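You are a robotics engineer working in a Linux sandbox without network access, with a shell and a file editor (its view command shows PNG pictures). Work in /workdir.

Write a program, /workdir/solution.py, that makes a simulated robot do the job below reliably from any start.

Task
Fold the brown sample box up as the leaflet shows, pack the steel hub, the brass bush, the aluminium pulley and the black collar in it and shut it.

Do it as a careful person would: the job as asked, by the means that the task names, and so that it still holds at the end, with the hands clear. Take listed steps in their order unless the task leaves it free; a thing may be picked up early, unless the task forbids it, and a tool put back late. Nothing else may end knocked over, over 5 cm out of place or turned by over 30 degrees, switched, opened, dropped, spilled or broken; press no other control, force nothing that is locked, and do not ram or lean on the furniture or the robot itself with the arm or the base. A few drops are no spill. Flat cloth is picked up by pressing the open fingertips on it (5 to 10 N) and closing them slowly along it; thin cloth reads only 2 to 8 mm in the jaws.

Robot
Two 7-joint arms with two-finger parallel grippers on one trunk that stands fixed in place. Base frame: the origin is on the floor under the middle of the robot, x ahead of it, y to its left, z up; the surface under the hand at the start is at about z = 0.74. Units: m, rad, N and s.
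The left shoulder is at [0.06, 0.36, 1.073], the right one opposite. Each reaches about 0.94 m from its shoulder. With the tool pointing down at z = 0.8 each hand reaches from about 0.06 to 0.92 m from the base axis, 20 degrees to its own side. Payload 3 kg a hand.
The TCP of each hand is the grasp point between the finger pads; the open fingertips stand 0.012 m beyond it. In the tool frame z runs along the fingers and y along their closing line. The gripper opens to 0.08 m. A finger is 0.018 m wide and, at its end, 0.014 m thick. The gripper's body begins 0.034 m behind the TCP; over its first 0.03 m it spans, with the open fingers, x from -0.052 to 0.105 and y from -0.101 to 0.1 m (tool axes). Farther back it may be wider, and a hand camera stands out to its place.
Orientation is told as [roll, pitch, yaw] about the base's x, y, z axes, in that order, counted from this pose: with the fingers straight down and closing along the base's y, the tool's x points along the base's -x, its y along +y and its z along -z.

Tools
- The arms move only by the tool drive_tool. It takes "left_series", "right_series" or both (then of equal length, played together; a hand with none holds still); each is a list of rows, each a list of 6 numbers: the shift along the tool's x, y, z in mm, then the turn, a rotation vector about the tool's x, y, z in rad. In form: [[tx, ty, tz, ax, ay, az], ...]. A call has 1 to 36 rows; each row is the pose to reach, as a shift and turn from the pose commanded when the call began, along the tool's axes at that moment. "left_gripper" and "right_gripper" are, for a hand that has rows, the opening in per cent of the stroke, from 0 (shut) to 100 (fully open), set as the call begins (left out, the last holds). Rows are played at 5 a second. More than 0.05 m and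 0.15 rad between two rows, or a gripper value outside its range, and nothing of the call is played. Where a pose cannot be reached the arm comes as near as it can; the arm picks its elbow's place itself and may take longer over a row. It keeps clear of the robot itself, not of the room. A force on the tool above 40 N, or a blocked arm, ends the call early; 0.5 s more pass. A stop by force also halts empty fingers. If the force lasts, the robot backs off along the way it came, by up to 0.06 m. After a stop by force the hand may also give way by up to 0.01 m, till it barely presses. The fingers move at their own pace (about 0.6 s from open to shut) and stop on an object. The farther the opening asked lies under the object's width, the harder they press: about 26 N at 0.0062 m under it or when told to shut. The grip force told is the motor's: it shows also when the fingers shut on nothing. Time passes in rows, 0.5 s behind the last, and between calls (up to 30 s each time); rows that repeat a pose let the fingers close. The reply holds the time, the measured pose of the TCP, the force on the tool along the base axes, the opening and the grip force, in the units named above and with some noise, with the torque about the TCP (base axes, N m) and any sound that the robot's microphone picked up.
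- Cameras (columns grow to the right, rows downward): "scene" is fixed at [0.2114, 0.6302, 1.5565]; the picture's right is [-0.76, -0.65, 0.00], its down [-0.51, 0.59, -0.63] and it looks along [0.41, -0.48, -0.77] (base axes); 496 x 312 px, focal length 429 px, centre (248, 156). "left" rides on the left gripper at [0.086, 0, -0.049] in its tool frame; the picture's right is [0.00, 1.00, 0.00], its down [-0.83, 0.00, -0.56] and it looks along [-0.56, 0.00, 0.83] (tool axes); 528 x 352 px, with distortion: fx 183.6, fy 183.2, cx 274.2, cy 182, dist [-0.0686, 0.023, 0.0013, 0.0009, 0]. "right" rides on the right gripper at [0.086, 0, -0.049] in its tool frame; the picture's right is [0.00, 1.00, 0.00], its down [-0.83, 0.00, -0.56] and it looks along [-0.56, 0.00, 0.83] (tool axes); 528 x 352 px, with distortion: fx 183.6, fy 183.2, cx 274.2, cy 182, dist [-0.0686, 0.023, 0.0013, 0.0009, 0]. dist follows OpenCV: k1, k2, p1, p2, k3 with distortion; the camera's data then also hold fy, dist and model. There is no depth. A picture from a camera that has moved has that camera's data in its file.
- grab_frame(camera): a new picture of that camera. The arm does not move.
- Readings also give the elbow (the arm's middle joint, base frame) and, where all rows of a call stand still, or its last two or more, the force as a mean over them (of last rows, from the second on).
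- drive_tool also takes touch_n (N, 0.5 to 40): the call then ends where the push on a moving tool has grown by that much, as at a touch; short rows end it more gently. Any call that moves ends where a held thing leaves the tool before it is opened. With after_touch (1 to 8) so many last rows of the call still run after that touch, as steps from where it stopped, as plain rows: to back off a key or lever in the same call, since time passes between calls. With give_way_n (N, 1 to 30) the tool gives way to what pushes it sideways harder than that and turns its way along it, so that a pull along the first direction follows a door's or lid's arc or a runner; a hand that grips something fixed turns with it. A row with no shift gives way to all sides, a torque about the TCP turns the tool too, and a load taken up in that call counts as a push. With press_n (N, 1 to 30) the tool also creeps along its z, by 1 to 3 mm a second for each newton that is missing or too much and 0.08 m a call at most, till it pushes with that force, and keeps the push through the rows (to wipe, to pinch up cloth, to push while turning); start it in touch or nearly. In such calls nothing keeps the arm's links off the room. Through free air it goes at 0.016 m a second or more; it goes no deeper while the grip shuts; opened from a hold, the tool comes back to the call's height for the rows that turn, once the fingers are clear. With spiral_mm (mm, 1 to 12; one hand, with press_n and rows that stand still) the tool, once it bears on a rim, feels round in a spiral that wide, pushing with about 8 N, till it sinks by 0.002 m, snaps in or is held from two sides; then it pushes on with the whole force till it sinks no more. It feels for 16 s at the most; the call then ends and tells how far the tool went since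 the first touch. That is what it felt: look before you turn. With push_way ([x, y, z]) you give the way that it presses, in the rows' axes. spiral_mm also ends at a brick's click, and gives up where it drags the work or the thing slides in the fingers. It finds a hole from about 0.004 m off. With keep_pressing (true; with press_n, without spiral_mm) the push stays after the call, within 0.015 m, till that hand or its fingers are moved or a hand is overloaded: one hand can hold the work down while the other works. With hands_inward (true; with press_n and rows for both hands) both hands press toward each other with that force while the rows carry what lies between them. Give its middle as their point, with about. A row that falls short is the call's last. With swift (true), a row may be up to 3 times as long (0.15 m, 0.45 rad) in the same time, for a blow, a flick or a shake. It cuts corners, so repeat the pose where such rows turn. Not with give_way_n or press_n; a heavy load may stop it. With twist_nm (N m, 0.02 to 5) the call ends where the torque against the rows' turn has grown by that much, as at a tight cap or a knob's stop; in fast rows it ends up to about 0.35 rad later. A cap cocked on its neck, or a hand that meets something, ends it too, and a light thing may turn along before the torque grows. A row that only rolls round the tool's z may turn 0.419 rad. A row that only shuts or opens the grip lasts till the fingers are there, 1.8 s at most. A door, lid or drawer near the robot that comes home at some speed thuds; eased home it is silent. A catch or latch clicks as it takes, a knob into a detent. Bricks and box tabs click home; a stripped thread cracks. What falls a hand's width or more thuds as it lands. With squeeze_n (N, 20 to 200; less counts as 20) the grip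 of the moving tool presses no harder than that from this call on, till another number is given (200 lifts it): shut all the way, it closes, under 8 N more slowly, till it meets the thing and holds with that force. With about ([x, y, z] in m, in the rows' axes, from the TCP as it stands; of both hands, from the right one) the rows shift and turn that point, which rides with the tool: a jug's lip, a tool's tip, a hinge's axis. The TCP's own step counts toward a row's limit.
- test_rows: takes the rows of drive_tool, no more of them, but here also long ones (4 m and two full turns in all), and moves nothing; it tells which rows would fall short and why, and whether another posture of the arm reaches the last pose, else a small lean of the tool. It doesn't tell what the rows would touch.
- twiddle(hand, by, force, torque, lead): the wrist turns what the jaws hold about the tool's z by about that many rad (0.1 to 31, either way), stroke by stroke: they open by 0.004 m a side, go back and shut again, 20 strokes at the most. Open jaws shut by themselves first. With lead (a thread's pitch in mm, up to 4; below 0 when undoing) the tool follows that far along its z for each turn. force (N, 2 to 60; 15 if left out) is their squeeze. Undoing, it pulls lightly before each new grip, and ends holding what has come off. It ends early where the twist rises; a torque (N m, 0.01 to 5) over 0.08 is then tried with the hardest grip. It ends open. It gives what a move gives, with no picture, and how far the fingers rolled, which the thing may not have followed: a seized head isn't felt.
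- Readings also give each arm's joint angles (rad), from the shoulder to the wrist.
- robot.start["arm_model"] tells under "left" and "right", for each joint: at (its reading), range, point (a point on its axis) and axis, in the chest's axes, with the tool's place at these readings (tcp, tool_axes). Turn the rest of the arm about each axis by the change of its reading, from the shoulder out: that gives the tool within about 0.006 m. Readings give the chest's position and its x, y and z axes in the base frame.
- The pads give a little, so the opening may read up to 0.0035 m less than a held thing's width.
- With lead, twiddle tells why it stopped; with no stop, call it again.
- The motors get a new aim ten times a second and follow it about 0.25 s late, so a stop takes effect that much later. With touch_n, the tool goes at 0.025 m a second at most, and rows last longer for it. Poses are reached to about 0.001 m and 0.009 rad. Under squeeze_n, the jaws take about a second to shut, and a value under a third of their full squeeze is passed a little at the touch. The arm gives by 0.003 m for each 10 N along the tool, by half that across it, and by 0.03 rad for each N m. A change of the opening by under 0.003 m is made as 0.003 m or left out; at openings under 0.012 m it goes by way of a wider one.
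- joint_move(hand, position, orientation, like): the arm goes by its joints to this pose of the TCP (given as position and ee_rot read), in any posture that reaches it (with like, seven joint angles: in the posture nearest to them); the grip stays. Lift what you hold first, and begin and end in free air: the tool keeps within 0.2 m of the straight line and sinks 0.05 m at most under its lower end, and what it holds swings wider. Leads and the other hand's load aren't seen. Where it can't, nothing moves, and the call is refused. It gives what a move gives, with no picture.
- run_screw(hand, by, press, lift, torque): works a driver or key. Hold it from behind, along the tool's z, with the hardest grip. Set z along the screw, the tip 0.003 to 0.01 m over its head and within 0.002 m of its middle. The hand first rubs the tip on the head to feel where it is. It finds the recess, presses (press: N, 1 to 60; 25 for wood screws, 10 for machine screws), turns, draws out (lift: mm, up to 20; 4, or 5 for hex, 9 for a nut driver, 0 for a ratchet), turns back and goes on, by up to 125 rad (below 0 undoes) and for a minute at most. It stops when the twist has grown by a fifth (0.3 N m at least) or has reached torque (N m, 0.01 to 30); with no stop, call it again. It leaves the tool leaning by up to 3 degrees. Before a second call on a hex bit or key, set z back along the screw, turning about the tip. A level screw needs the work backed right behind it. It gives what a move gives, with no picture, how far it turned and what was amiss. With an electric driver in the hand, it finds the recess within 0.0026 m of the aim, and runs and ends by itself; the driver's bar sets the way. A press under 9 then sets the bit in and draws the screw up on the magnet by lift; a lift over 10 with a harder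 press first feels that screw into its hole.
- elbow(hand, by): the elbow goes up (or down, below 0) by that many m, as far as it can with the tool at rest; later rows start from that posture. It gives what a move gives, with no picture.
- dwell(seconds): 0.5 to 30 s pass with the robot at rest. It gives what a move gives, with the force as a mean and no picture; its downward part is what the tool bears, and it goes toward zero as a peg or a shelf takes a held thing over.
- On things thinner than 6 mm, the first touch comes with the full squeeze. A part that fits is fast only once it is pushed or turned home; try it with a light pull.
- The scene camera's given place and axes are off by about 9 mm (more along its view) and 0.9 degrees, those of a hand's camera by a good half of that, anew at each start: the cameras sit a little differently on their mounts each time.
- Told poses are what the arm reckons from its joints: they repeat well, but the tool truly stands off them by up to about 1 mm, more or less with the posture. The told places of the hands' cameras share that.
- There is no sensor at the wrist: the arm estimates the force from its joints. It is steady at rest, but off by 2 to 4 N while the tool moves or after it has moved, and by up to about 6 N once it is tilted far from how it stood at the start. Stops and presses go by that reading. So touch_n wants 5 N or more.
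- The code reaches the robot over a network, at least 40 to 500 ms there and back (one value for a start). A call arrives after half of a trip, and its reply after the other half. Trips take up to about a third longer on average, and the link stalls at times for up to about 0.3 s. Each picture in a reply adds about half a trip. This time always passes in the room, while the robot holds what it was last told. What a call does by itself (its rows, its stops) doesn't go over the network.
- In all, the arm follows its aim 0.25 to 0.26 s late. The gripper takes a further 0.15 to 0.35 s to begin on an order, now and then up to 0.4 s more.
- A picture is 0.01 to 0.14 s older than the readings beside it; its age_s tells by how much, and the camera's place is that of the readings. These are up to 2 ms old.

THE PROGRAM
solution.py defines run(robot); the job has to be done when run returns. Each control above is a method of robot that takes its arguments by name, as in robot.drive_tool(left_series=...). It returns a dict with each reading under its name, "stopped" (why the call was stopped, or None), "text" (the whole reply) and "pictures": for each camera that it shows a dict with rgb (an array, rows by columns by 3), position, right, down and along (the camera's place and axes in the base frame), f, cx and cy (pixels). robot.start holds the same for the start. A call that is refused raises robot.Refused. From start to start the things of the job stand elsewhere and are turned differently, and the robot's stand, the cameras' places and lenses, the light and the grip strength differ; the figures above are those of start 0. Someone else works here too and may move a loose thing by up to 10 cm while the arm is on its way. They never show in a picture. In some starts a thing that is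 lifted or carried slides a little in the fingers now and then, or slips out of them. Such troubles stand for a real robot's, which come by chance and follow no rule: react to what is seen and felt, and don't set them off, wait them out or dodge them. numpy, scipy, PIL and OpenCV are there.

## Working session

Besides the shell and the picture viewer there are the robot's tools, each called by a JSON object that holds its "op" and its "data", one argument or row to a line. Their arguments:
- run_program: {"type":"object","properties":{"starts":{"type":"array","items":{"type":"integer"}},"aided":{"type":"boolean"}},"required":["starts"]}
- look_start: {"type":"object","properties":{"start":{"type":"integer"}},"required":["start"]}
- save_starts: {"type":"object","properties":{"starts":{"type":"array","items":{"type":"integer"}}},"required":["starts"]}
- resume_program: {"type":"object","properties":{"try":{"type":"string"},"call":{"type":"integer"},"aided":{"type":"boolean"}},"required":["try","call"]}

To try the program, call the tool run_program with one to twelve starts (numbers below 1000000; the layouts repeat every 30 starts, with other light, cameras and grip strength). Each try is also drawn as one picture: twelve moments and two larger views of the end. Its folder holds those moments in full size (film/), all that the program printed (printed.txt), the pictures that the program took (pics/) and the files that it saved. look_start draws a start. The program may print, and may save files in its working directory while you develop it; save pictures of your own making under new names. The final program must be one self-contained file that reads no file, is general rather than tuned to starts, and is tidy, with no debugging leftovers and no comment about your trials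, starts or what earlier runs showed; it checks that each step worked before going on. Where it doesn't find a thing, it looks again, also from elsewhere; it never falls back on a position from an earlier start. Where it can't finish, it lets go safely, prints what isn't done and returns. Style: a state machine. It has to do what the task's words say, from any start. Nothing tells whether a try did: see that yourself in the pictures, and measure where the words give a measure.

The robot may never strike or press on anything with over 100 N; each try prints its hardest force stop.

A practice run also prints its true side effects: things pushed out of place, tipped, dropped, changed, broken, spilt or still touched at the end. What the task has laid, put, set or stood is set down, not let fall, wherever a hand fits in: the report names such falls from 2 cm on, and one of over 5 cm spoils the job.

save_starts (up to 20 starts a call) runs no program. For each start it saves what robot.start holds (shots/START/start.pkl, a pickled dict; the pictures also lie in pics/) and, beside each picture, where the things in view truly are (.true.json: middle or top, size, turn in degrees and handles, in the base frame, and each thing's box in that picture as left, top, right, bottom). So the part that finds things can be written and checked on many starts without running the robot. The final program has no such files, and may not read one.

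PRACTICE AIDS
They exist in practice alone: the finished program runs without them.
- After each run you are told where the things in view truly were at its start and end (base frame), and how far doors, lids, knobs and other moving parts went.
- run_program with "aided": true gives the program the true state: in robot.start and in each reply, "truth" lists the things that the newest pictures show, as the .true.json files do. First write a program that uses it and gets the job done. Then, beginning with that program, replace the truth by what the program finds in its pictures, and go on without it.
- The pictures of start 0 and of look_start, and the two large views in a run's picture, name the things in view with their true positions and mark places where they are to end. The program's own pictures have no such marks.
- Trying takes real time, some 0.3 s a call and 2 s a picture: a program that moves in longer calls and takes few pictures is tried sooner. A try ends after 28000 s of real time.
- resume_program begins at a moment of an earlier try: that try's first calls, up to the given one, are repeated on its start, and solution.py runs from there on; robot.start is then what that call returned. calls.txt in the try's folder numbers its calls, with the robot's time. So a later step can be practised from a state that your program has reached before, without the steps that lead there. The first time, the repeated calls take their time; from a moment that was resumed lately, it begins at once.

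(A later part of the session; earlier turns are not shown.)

```bash
cd /workdir && sed -n 30,62p runs/080_start1/trace.txt | cut -c1-230; echo ....; awk '/== fold_ears/,0' runs/080_start1/trace.txt | cut -c1-210 | head -130
```

```text
39 t72 clear_table:1261/put:1238 R(-329.1,-412.3,15.5)F(1,1,-1)w47 |  right joints allow a turn about the tool's z of: [3.665, -3.84]
40 t75 clear_table:1261/put:1239 R(-329.2,-412.2,4.0)F(0,2,1)w47 |  right joints allow a turn about the tool's z of: [3.665, -3.84]
41 t78 put:1240/grip:642 R(-329.2,-412.1,4.0)F(1,2,1)w53 |  right joints allow a turn about the tool's z of: [3.665, -3.84]
42 t80 clear_table:1261/put:1241 R(-329.6,-412.2,28.0)F(0,-1,-1)w53 |  right joints allow a turn about the tool's z of: [3.665, -3.665]
43 t81 put:1242/rise:649 R(-329.4,-411.8,97.3)F(2,1,-2)w53 |  right joints allow a turn about the tool's z of: [2.793, -3.665]
44 t84 views_from:1166/fly:631 R(-90.2,-282.2,89.4)F(-1,-0,-1)w80 |  right joints allow a turn about the tool's z of: [3.142, -3.665]
# part aluminium pulley [-1.4 -0.8]
46 t86 clear_table:1256/take:1227 R(-88.2,-283.8,60.0)F(0,-1,-2)w66 |  right joints allow a turn about the tool's z of: [3.142, -3.665]
47 t89 clear_table:1256/take:1228 R(-87.1,-283.3,19.3)F(-7,-3,30)w67 |  right joints allow a turn about the tool's z of: [3.142, -3.665]
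48 t91 take:1229/grip:642 R(-83.9,-281.9,20.4)F(-2,1,-1)w0 |  right joints allow a turn about the tool's z of: [3.142, -3.665] STOP stopped in row 1 (right hand): the force on the tool passed its limit at 50 N (the readings are fr
49 t93 run:1137/withdraw:1149 L(-239.1,92.7,449.8)F(-0,-1,1)w80 |  left joints allow a turn about the tool's z of: [5.061, -2.967]
50 t95 run:1137/withdraw:1152 R(-83.5,-282.7,89.7)F(0,-0,-1)w0 |  right joints allow a turn about the tool's z of: [3.142, -3.665]
51 t97 run:1137/withdraw:1153 L(-222.8,160.6,509.8)F(0,-1,-0)w80 R(-99.3,-350.3,149.7)F(1,1,-1)w0 |  left joints allow a turn about the tool's z of: [5.061, -3.316] right joints allow a turn about the tool's z of: [2.793, -3.491]
# == lay_blank  [[540.0, 48.0], [484.0, -112.0]]
52 t100 views_from:1166/fly:631 L(-239.2,92.9,449.7)F(-0,1,0)w80 R(-343.2,-355.5,448.9)F(1,1,0)w80 |  left joints allow a turn about the tool's z of: [5.061, -2.967] right joints allow a turn about the tool's z of: [2.793, -5.236]
# look err(-0.2,0.3,0.1) fit0.96 
55 t103 views_from:1166/fly:631 L(-239.1,93.0,449.7)F(-0,1,0)w80 R(-343.2,-355.6,448.8)F(1,1,-0)w80 |  left joints allow a turn about the tool's z of: [5.061, -2.967] right joints allow a turn about the tool's z of: [2.793, -5.236
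# look err(-0.2,0.3,0.1) fit0.96 
# spots 3 3 1 1
58 t108 views_from:1166/fly:631 R(-103.4,-270.9,89.0)F(1,1,-1)w80 |  right joints allow a turn about the tool's z of: [3.142, -3.665]
# part aluminium pulley [-0.4 -0.8]
60 t110 clear_table:1256/take:1227 R(-106.5,-273.7,59.6)F(1,-0,-1)w66 |  right joints allow a turn about the tool's z of: [3.142, -3.665]
61 t113 clear_table:1256/take:1228 R(-106.1,-273.0,3.9)F(-0,1,0)w66 |  right joints allow a turn about the tool's z of: [3.142, -3.665]
62 t116 take:1229/grip:642 R(-106.2,-273.1,3.7)F(-0,1,1)w47 |  right joints allow a turn about the tool's z of: [3.142, -3.665]
63 t117 clear_table:1256/take:1230 R(-106.0,-273.2,15.9)F(-1,2,-3)w47 |  right joints allow a turn about the tool's z of: [3.142, -3.665]
64 t118 clear_table:1259/rise:649 R(-106.5,-273.6,33.8)F(1,1,-3)w47 |  right joints allow a turn about the tool's z of: [3.142, -3.665]
65 t120 clear_table:1260/fly:631 R(-49.6,-357.8,34.4)F(-1,1,-4)w47 |  right joints allow a turn about the tool's z of: [3.316, -3.491]
66 t122 clear_table:1261/put:1238 R(-49.7,-357.8,15.3)F(1,1,-1)w47 |  right joints allow a turn about the tool's z of: [3.142, -3.491]
67 t126 clear_table:1261/put:1239 R(-49.1,-357.4,3.7)F(1,1,-0)w47 |  right joints allow a turn about the tool's z of: [3.142, -3.491]
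68 t128 put:1240/grip:642 R(-49.1,-357.4,3.0)F(0,1,-1)w53 |  right joints allow a turn about the tool's z of: [3.142, -3.491]
69 t130 clear_table:1261/put:1241 R(-49.3,-357.2,28.0)F(-0,1,-1)w53 |  right joints allow a turn about the tool's z of: [3.316, -3.491]
70 t132 put:1242/rise:649 R(-50.0,-357.3,97.3)F(-1,1,-2)w53 |  right joints allow a turn about the tool's z of: [3.316, -3.491]
71 t134 views_from:1166/fly:631 R(-69.3,-213.5,89.7)F(1,1,-1)w80 |  right joints allow a turn about the tool's z of: [2.967, -3.665]
....
# == fold_ears Ls83 Rs83
209 t499 views_from:1166/fly:631 L(0.6,260.6,169.5)F(-0,2,1)w80 R(-0.2,-119.7,168.8)F(0,0,-1)w80 |  left joints allow a turn about the tool's z of: [2.443, -3.84] right joints allow a turn about the tool's z of
# look err(-0.3,-0.0,0.0) fit0.90 Lf-1+2 Rf-1+1
212 t505 turn_ears:927/fly:631 L(-0.1,159.5,100.0)F(-0,1,1)w80 R(109.6,-113.3,89.0)F(0,2,-2)w0 |  left joints allow a turn about the tool's z of: [2.618, -4.363] right joints allow a turn about the tool's z of:
213 t506 hold_down:821/fly:631 L(0.2,159.9,29.5)F(0,0,1)w80 |  left joints allow a turn about the tool's z of: [2.618, -4.363]
214 t508 hold_down:822/press:653 L(0.3,160.1,7.1)F(1,-0,2)w80 |  left joints allow a turn about the tool's z of: [2.618, -4.363]
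215 t511 hold_down:822/press:655 L(0.7,160.4,3.1)F(1,-0,2)w80 |  left joints allow a turn about the tool's z of: [2.618, -4.363]
216 t514 hold_down:822/press:661 L(0.8,160.3,3.0)F(-4,0,14)w80 |  left joints allow a turn about the tool's z of: [2.618, -4.363]
217 t515 turn_ears:931/fly:631 R(109.2,-112.9,69.3)F(-0,3,-1)w0 |  right joints allow a turn about the tool's z of: [4.887, -1.92]
218 t518 fold_ears:1347/turn_ears:932 R(109.0,-112.7,10.7)F(-1,0,-2)w0 |  right joints allow a turn about the tool's z of: [4.887, -1.92]
219 t527 fold_ears:1347/turn_ears:933 R(54.5,-48.2,10.4)F(-1,-1,-1)w0 | Rs80 Rf141 right joints allow a turn about the tool's z of: [2.269, -4.712]
220 t538 turn_ears:934/wait:569 |  
221 t543 fold_ears:1347/turn_ears:935 R(52.8,-96.7,69.9)F(0,0,-1)w0 | Rf84 right joints allow a turn about the tool's z of: [3.665, -3.316]
222 t548 turn_ears:931/fly:631 R(-110.1,-113.3,69.8)F(1,2,-1)w0 |  right joints allow a turn about the tool's z of: [0.0, -5.76]
223 t551 fold_ears:1347/turn_ears:932 R(-109.9,-112.5,10.8)F(-0,1,0)w0 |  right joints allow a turn about the tool's z of: [1.571, -5.934]
224 t559 fold_ears:1347/turn_ears:933 R(-55.5,-47.8,10.6)F(1,0,-2)w0 | Ls80 Lf142 right joints allow a turn about the tool's z of: [4.014, -2.967]
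225 t570 turn_ears:934/wait:569 |  
226 t576 fold_ears:1347/turn_ears:935 R(-55.1,-97.2,69.1)F(-0,0,-2)w0 | Lf85 right joints allow a turn about the tool's z of: [2.967, -4.363]
227 t578 turn_ears:937/rise:649 L(-0.5,160.4,87.7)F(0,0,0)w80 R(-53.9,-96.3,87.5)F(-0,0,-1)w0 | Ls78 left joints allow a turn about the tool's z of: [2.618, -4.363] right joints allow a turn about the tool's z 
228 t580 views_from:1166/fly:631 L(0.0,260.3,170.2)F(1,1,-0)w80 R(-0.1,-120.3,169.6)F(-1,1,1)w80 |  left joints allow a turn about the tool's z of: [2.443, -3.84] right joints allow a turn about the tool's z of
# look err(-0.4,0.0,-0.0) fit0.90 Lf85+3 Rf84+7
231 t583 views_from:1166/fly:631 L(0.5,260.3,170.4)F(1,1,-0)w80 R(-0.1,-120.5,169.4)F(-1,-0,1)w80 |  left joints allow a turn about the tool's z of: [2.443, -3.84] right joints allow a turn about the tool's z o
# look err(-0.1,0.2,0.0) fit0.89 Lb-1+2 Rb-1+3
234 t588 turn_ears:927/fly:631 L(111.0,113.3,90.2)F(1,1,2)w0 R(0.2,-115.1,99.1)F(-2,0,-0)w80 |  left joints allow a turn about the tool's z of: [0.873, -5.236] right joints allow a turn about the tool's z of: [
235 t590 hold_down:821/fly:631 R(-0.3,-114.9,29.5)F(1,1,-0)w80 |  right joints allow a turn about the tool's z of: [3.316, -3.84]
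236 t592 hold_down:822/press:653 R(-0.4,-114.2,7.3)F(0,1,-1)w80 |  right joints allow a turn about the tool's z of: [3.316, -3.84]
237 t595 hold_down:822/press:655 R(-0.5,-114.2,3.2)F(-1,-1,5)w80 |  right joints allow a turn about the tool's z of: [3.316, -3.84]
238 t596 hold_down:822/press:661 R(-0.5,-114.2,3.1)F(-2,-4,13)w80 |  right joints allow a turn about the tool's z of: [3.316, -3.84]
239 t597 hold_down:822/press:661 R(-0.5,-114.2,3.1)F(-2,-5,15)w80 |  right joints allow a turn about the tool's z of: [3.316, -3.84]
240 t599 turn_ears:931/fly:631 L(110.1,112.8,70.2)F(1,-0,1)w0 |  left joints allow a turn about the tool's z of: [0.873, -5.236]
241 t602 fold_ears:1347/turn_ears:932 L(110.0,112.9,11.4)F(-1,1,2)w0 |  left joints allow a turn about the tool's z of: [0.873, -5.411]
242 t610 fold_ears:1347/turn_ears:933 L(56.1,48.4,11.6)F(0,1,0)w0 | Rb143 left joints allow a turn about the tool's z of: [3.665, -2.618]
243 t621 turn_ears:934/wait:569 |  
244 t627 fold_ears:1347/turn_ears:935 L(54.3,96.3,70.4)F(-0,0,0)w0 | Rs79 Rb85 left joints allow a turn about the tool's z of: [2.269, -4.538]
245 t631 turn_ears:931/fly:631 L(-111.1,112.5,70.7)F(1,0,1)w0 |  left joints allow a turn about the tool's z of: [4.538, -2.967]
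246 t635 fold_ears:1347/turn_ears:932 L(-110.7,112.4,10.7)F(-1,1,1)w0 |  left joints allow a turn about the tool's z of: [4.887, -0.873]
247 t643 fold_ears:1347/turn_ears:933 L(-55.5,47.8,10.9)F(1,2,1)w0 | Lb143 left joints allow a turn about the tool's z of: [1.92, -5.061]
248 t654 turn_ears:934/wait:569 |  
249 t659 fold_ears:1347/turn_ears:935 L(-54.7,96.7,69.7)F(-0,1,-0)w0 | Lb85 left joints allow a turn about the tool's z of: [3.142, -4.189]
250 t662 turn_ears:937/rise:649 L(-54.1,96.6,87.6)F(0,1,-0)w0 R(0.4,-115.6,87.5)F(0,-1,-2)w80 |  left joints allow a turn about the tool's z of: [3.142, -4.014] right joints allow a turn about the tool's z of: 
251 t664 views_from:1166/fly:631 L(0.4,260.4,170.2)F(1,0,1)w80 R(-0.4,-119.8,169.5)F(-1,2,-2)w80 |  left joints allow a turn about the tool's z of: [2.443, -3.84] right joints allow a turn about the tool's z of
# look err(-0.1,0.3,0.1) fit0.90 Lb85-14 Rb85+47
# == fold_front Ls79 Rs78 Lf85 Rf84 Lb85 Rb85
254 t667 views_from:1166/fly:631 L(0.6,260.1,170.1)F(1,1,1)w80 R(-0.1,-119.9,169.4)F(-1,2,-2)w80 |  left joints allow a turn about the tool's z of: [2.443, -3.84] right joints allow a turn about the tool's z of
# look err(-0.3,0.1,0.1) fit0.86 F0+2 Top0-6 In-0-1
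257 t670 raise_front:959/fly:631 L(0.1,159.9,100.0)F(0,1,1)w80 R(-0.2,-194.9,99.1)F(0,1,-1)w80 |  left joints allow a turn about the tool's z of: [2.618, -4.363] right joints allow a turn about the tool's z of:
258 t671 hold_down:821/fly:631 L(-0.1,159.9,29.6)F(1,1,0)w80 |  left joints allow a turn about the tool's z of: [2.618, -4.363]
259 t673 hold_down:822/press:653 L(0.1,160.0,8.2)F(-0,1,1)w80 |  left joints allow a turn about the tool's z of: [2.618, -4.363]
260 t676 hold_down:822/press:655 L(0.3,159.8,3.2)F(-1,2,4)w80 |  left joints allow a turn about the tool's z of: [2.618, -4.363]
261 t678 hold_down:822/press:661 L(0.3,159.8,3.1)F(-5,2,14)w80 |  left joints allow a turn about the tool's z of: [2.618, -4.363]
262 t679 hold_down:822/press:661 L(0.3,159.8,3.0)F(-6,2,19)w80 |  left joints allow a turn about the tool's z of: [2.618, -4.363]
263 t681 feel_edge:845/fly:631 R(-0.6,-194.8,29.7)F(-1,1,-1)w80 |  right joints allow a turn about the tool's z of: [3.491, -3.84]
264 t683 raise_front:961/feel_edge:846 R(0.2,-195.0,3.7)F(-1,2,0)w80 |  right joints allow a turn about the tool's z of: [3.491, -3.84]
265 t686 raise_front:961/feel_edge:847 R(-0.0,-195.0,0.8)F(0,-1,8)w80 |  right joints allow a turn about the tool's z of: [3.491, -3.84]
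266 t688 feel_edge:849/slide:840 R(-0.0,-195.1,1.2)F(1,1,2)w80 |  right joints allow a turn about the tool's z of: [3.491, -3.84]
267 t691 feel_edge:852/slide:840 R(-0.5,-190.9,0.9)F(1,-1,3)w80 |  right joints allow a turn about the tool's z of: [3.491, -3.84]
268 t693 feel_edge:852/slide:840 R(-0.5,-190.3,1.0)F(-0,-6,5)w80 |  right joints allow a turn about the tool's z of: [3.491, -3.84]
269 t694 feel_edge:852/slide:840 R(-0.4,-190.0,1.1)F(0,-10,6)w80 |  right joints allow a turn about the tool's z of: [3.491, -3.84]
270 t698 fold_front:1355/raise_front:963 R(-0.6,-190.2,2.6)F(2,-10,5)w80 | F1 right joints allow a turn about the tool's z of: [3.491, -4.014]
271 t705 fold_front:1355/raise_front:965 R(-0.3,-153.8,68.7)F(-2,-3,1)w80 | F23 Top30 In14 right joints allow a turn about the tool's z of: [3.316, -3.84]
272 t713 fold_front:1355/raise_front:968 R(-0.1,-57.3,70.7)F(0,-4,3)w80 | Lf146 Rf148 F104 Top41 In2 B7 right joints allow a turn about the tool's z of: [3.316, -3.84]
273 t715 fold_front:1355/raise_front:968 R(0.4,-51.0,64.6)F(-1,-3,1)w80 | Lf140 Rf142 Top42 In5 B2 right joints allow a turn about the tool's z of: [3.316, -3.84]
274 t728 raise_front:969/wait:569 | Lf136 Rf137 
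275 t732 fold_front:1355/raise_front:970 R(-0.1,-181.7,109.5)F(1,2,-0)w80 | F60 Top25 In2 B-0 right joints allow a turn about the tool's z of: [2.618, -3.84]
276 t735 raise_front:971/rise:649 L(-1.0,159.2,87.8)F(0,1,0)w80 | Lf86 left joints allow a turn about the tool's z of: [2.618, -4.363]
# == lock_front Ls79 Rs78 Lf86 Rf137 Lb84 Rb85 F60 Top25
277 t737 views_from:1166/fly:631 L(-0.4,258.3,170.4)F(-0,1,-0)w80 R(-0.1,-121.9,169.5)F(-1,1,-0)w80 | Ls67 Rf86 left joints allow a turn about the tool's z of: [2.443, -3.84] right joints allow a turn about the
# look err(-0.4,0.8,-0.0) fit0.67 F60-2 Top25-2 In2+6
280 t742 roll_front:989/fly:631 L(0.6,160.7,100.2)F(-0,2,0)w80 R(-0.5,-170.2,138.5)F(-1,2,-1)w48 |  left joints allow a turn about the tool's z of: [2.618, -4.363] right joints allow a turn about the tool's z o
281 t744 hold_down:821/fly:631 L(0.2,160.5,29.8)F(-1,2,1)w80 |  left joints allow a turn about the tool's z of: [2.618, -4.363]
282 t746 hold_down:822/press:653 L(0.6,161.2,8.2)F(-0,1,2)w80 |  left joints allow a turn about the tool's z of: [2.618, -4.363]
283 t749 hold_down:822/press:655 L(0.5,161.1,3.0)F(-1,1,3)w80 |  left joints allow a turn about the tool's z of: [2.618, -4.363]
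284 t752 hold_down:822/press:661 L(0.5,161.1,2.9)F(-5,1,15)w80 |  left joints allow a turn about the tool's z of: [2.618, -4.363]
285 t753 hold_down:822/press:661 L(0.5,161.1,2.8)F(-6,1,18)w80 |  left joints allow a turn about the tool's z of: [2.618, -4.363]
286 t756 lock_front:1362/roll_front:992 R(-0.8,-165.1,83.3)F(-0,-0,-1)w48 |  right joints allow a turn about the tool's z of: [4.887, -2.269]
287 t762 lock_front:1362/roll_front:993 R(-1.2,-72.0,71.4)F(-3,-2,0)w47 | Lf124 Rf125 F100 Top46 In7 B2 right joints allow a turn about the tool's z of: [4.712, -2.269]
288 t767 lock_front:1362/roll_front:994 R(-0.6,-64.4,55.7)F(0,1,6)w48 | Lf148 Rf148 F105 Top54 In10 B-0 right joints allow a turn about the tool's z of: [4.712, -2.269] STOP stopped in row 19 (right hand): the 
289 t769 run:1137/withdraw:1149 L(-1.1,158.4,3.1)F(-2,2,6)w80 | Rf147 left joints allow a turn about the tool's z of: [2.618, -3.84]
290 t772 run:1137/withdraw:1149 R(-0.6,-69.5,57.7)F(2,-1,2)w56 | Lf144 Rf144 F104 In9 right joints allow a turn about the tool's z of: [4.712, -2.269]
291 t774 run:1137/withdraw:1152 L(-0.2,151.9,72.3)F(-0,0,0)w80 | Ls69 Lf142 Rf142 left joints allow a turn about the tool's z of: [2.618, -4.363]
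292 t777 run:1137/withdraw:1152 R(-1.0,-127.9,124.0)F(-0,2,-2)w57 | Rs68 Lf87 Rf87 F60 Top29 In2 right joints allow a turn about the tool's z of: [4.712, -2.269]
293 t779 run:1137/withdraw:1153 L(-30.5,162.2,131.9)F(1,-1,-1)w80 R(30.4,-189.2,184.1)F(2,3,-0)w57 |  left joints allow a turn about the tool's z of: [2.443, -3.84] right joints allow a turn about the tool's z 
# == lock_front Ls69 Rs68 Lf87 Rf87 Lb84 Rb85 F60 Top29
294 t783 views_from:1166/fly:631 L(-3.6,197.7,169.7)F(1,1,0)w80 R(3.3,-181.3,169.2)F(-0,1,-0)w80 |  left joints allow a turn about the tool's z of: [2.443, -3.84] right joints allow a turn about the tool's z of
# look err(1.5,0.7,0.5) fit0.81 F60-3 Top29-51 In2+53
297 t789 views_from:1166/fly:631 L(-212.8,69.4,450.5)F(-0,2,-1)w80 R(-12.3,-338.7,451.2)F(-0,2,-1)w80 |  left joints allow a turn about the tool's z of: [5.061, -1.571] right joints allow a turn about the tool'
298 t790 views_from:1166/fly:631 R(-11.3,-343.9,450.0)F(-1,2,0)w80 |  right joints allow a turn about the tool's z of: [2.793, -5.236]
# look err(-0.5,1.2,-0.2) fit0.96 
# spots 1 3 3 1
301 t796 drag:1271/fly:631 L(-1.6,287.9,109.3)F(-0,0,1)w80 |  left joints allow a turn about the tool's z of: [2.269, -4.712]
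302 t798 lay:1289/drag:1272 L(-1.0,287.8,54.9)F(0,1,1)w80 |  left joints allow a turn about the tool's z of: [2.269, -4.712]
303 t801 drag:1273/press:653 L(-0.6,288.0,7.6)F(0,0,2)w80 |  left joints allow a turn about the tool's z of: [2.269, -4.712]
304 t804 drag:1273/press:655 L(-0.9,288.7,3.4)F(-0,-0,3)w80 |  left joints allow a turn about the tool's z of: [2.269, -4.712]
305 t807 drag:1273/press:661 L(-0.9,288.7,3.3)F(-5,-2,15)w80 |  left joints allow a turn about the tool's z of: [2.269, -4.712]
306 t808 drag:1273/press:661 L(-0.9,288.7,3.2)F(-6,-2,17)w80 |  left joints allow a turn about the tool's z of: [2.269, -4.712]
307 t815 lay:1289/drag:1274 L(-1.1,288.7,2.8)F(-0,8,17)w79 |  left joints allow a turn about the tool's z of: [2.443, -4.538]
308 t818 drag:1275/rise:649 L(-1.9,288.1,47.7)F(-0,0,-1)w80 |  left joints allow a turn about the tool's z of: [2.443, -4.538]
309 t820 views_from_above:1170/rise:649 L(-2.4,288.5,147.7)F(0,1,0)w80 |  left joints allow a turn about the tool's z of: [2.443, -3.84]
310 t824 views_from:1166/fly:631 L(-211.0,137.9,450.3)F(0,1,-0)w80 R(-17.1,-278.4,450.0)F(0,3,-1)w80 |  left joints allow a turn about the tool's z of: [5.061, -1.571] right joints allow a turn about the tool's
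# look err(-0.8,0.2,0.4) fit0.94 
313 t830 views_from:1166/fly:631 L(-0.7,259.6,169.9)F(1,2,0)w80 R(-0.2,-119.1,170.0)F(2,0,-2)w80 |  left joints allow a turn about the tool's z of: [2.443, -3.84] right joints allow a turn about the tool's z of
# look err(-0.6,0.8,-0.0) fit0.85 F60-2 Top29+2 In2+1
316 t836 roll_front:989/fly:631 L(-1.7,160.5,99.7)F(0,1,1)w80 R(0.1,-165.7,139.2)F(0,3,2)w48 |  left joints allow a turn about the tool's z of: [2.618, -4.363] right joints allow a turn about the tool's z of: [
317 t837 hold_down:821/fly:631 L(-1.4,160.9,29.8)F(0,1,1)w80 |  left joints allow a turn about the tool's z of: [2.618, -4.363]
318 t839 hold_down:822/press:653 L(-0.8,160.7,7.7)F(1,0,2)w80 |  left joints allow a turn about the tool's z of: [2.618, -4.363]
319 t842 hold_down:822/press:655 L(-1.0,160.6,3.0)F(-1,1,6)w79 |  left joints allow a turn about the tool's z of: [2.618, -4.363]
320 t844 hold_down:822/press:661 L(-1.0,160.6,2.9)F(-4,1,13)w79 |  left joints allow a turn about the tool's z of: [2.618, -4.363]
321 t845 hold_down:822/press:661 L(-1.0,160.6,2.8)F(-6,1,18)w79 |  left joints allow a turn about the tool's z of: [2.618, -4.363]
322 t848 lock_front:1362/roll_front:992 R(-0.2,-160.6,84.7)F(0,2,-1)w48 |  right joints allow a turn about the tool's z of: [4.887, -2.269]
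323 t854 lock_front:1362/roll_front:993 R(0.2,-70.4,72.1)F(-1,-2,0)w47 | Lf122 Rf122 F98 Top49 In7 B2 right joints allow a turn about the tool's z of: [4.712, -2.269]
324 t859 lock_front:1362/roll_front:994 R(-0.1,-65.1,58.0)F(0,-0,4)w48 | Lf140 Rf139 F101 Top56 In10 B-0 right joints allow a turn about the tool's z of: [4.712, -2.269] STOP stopped in row 19 (right hand): the
325 t860 run:1137/withdraw:1149 L(-1.4,158.0,3.2)F(-1,1,3)w79 | Lf139 F100 Top57 left joints allow a turn about the tool's z of: [2.618, -3.84]
326 t863 run:1137/withdraw:1149 R(-0.3,-71.1,59.2)F(0,-1,1)w57 | Lf137 Rf137 In9 right joints allow a turn about the tool's z of: [4.712, -2.269]
327 t866 run:1137/withdraw:1152 L(-2.5,150.8,72.3)F(0,1,-1)w80 | Ls72 Lf136 Rf136 left joints allow a turn about the tool's z of: [2.618, -4.363]
328 t869 run:1137/withdraw:1152 R(0.6,-121.5,125.0)F(0,1,-3)w57 | Lf87 Rf87 F60 Top32 In1 right joints allow a turn about the tool's z of: [4.014, -2.269]
329 t870 run:1137/withdraw:1153 L(-33.4,167.9,131.8)F(1,1,-0)w80 R(31.0,-182.5,186.3)F(2,2,-2)w57 |  left joints allow a turn about the tool's z of: [2.443, -3.665] right joints allow a turn about the tool's z 
# end Ls72 Rs68 Lf87 Rf87 Lb84 Rb85 F60 Top32 clicks0 [  37.6 -369.3   10. ] [245.4 -75.5  10. ] [ 219.8 -150.5   10. ] [ 192.5 -221.9    8. ]
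```

```bash
cd /workdir; ls runs/080_start1 runs/080_start1/film
```

```text
Try 046 call 125 = ears done, hands up. (lg prints the clock; ./at.sh clock gives the call number)
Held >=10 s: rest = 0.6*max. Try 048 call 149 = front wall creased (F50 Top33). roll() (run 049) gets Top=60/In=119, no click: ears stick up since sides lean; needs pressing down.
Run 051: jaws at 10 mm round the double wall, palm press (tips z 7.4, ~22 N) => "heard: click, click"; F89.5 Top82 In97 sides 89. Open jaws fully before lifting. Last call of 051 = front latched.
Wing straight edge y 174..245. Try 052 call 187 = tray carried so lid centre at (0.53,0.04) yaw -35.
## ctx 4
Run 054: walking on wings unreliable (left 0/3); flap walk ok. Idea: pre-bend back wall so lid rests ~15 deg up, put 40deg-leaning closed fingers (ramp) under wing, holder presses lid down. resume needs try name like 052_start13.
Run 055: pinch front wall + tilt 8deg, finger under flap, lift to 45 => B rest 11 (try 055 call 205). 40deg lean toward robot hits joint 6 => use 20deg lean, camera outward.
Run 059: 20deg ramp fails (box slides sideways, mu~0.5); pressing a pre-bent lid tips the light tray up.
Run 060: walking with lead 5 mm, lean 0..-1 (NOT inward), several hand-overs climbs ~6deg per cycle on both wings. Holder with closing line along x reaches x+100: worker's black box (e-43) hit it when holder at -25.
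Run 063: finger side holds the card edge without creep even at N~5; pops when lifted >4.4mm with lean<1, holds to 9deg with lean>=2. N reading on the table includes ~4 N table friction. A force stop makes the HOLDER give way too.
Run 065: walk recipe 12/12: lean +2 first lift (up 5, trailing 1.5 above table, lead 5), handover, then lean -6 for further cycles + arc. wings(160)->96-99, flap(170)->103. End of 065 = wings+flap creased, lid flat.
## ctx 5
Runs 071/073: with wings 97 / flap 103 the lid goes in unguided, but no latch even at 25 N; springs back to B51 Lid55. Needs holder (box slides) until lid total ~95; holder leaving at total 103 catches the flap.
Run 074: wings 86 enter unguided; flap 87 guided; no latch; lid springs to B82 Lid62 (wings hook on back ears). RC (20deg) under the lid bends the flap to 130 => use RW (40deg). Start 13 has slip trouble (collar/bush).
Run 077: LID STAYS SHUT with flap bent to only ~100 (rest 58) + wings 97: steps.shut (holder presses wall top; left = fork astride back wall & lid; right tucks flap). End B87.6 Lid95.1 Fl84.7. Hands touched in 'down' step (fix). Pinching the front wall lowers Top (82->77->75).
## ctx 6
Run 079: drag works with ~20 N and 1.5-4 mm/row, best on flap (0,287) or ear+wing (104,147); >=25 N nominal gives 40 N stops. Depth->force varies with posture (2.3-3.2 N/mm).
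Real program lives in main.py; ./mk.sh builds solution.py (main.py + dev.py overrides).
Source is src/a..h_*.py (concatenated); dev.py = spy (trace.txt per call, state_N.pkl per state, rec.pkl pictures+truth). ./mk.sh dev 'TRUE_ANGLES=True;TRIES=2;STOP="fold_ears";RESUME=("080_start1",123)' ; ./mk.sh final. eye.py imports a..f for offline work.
runs/080_start1:
calls.txt
film
film.png
pics
printed.txt
rec.pkl
solution.py
state_0.pkl
state_150.pkl
state_208.pkl
state_24.pkl
state_253.pkl
state_276.pkl
state_293.pkl
state_51.pkl
trace.txt

runs/080_start1/film:
00_0s.png
01_42s.png
02_65s.png
03_101s.png
04_146s.png
05_214s.png
06_267s.png
07_383s.png
08_527s.png
09_695s.png
10_772s.png
11_871s.png
```

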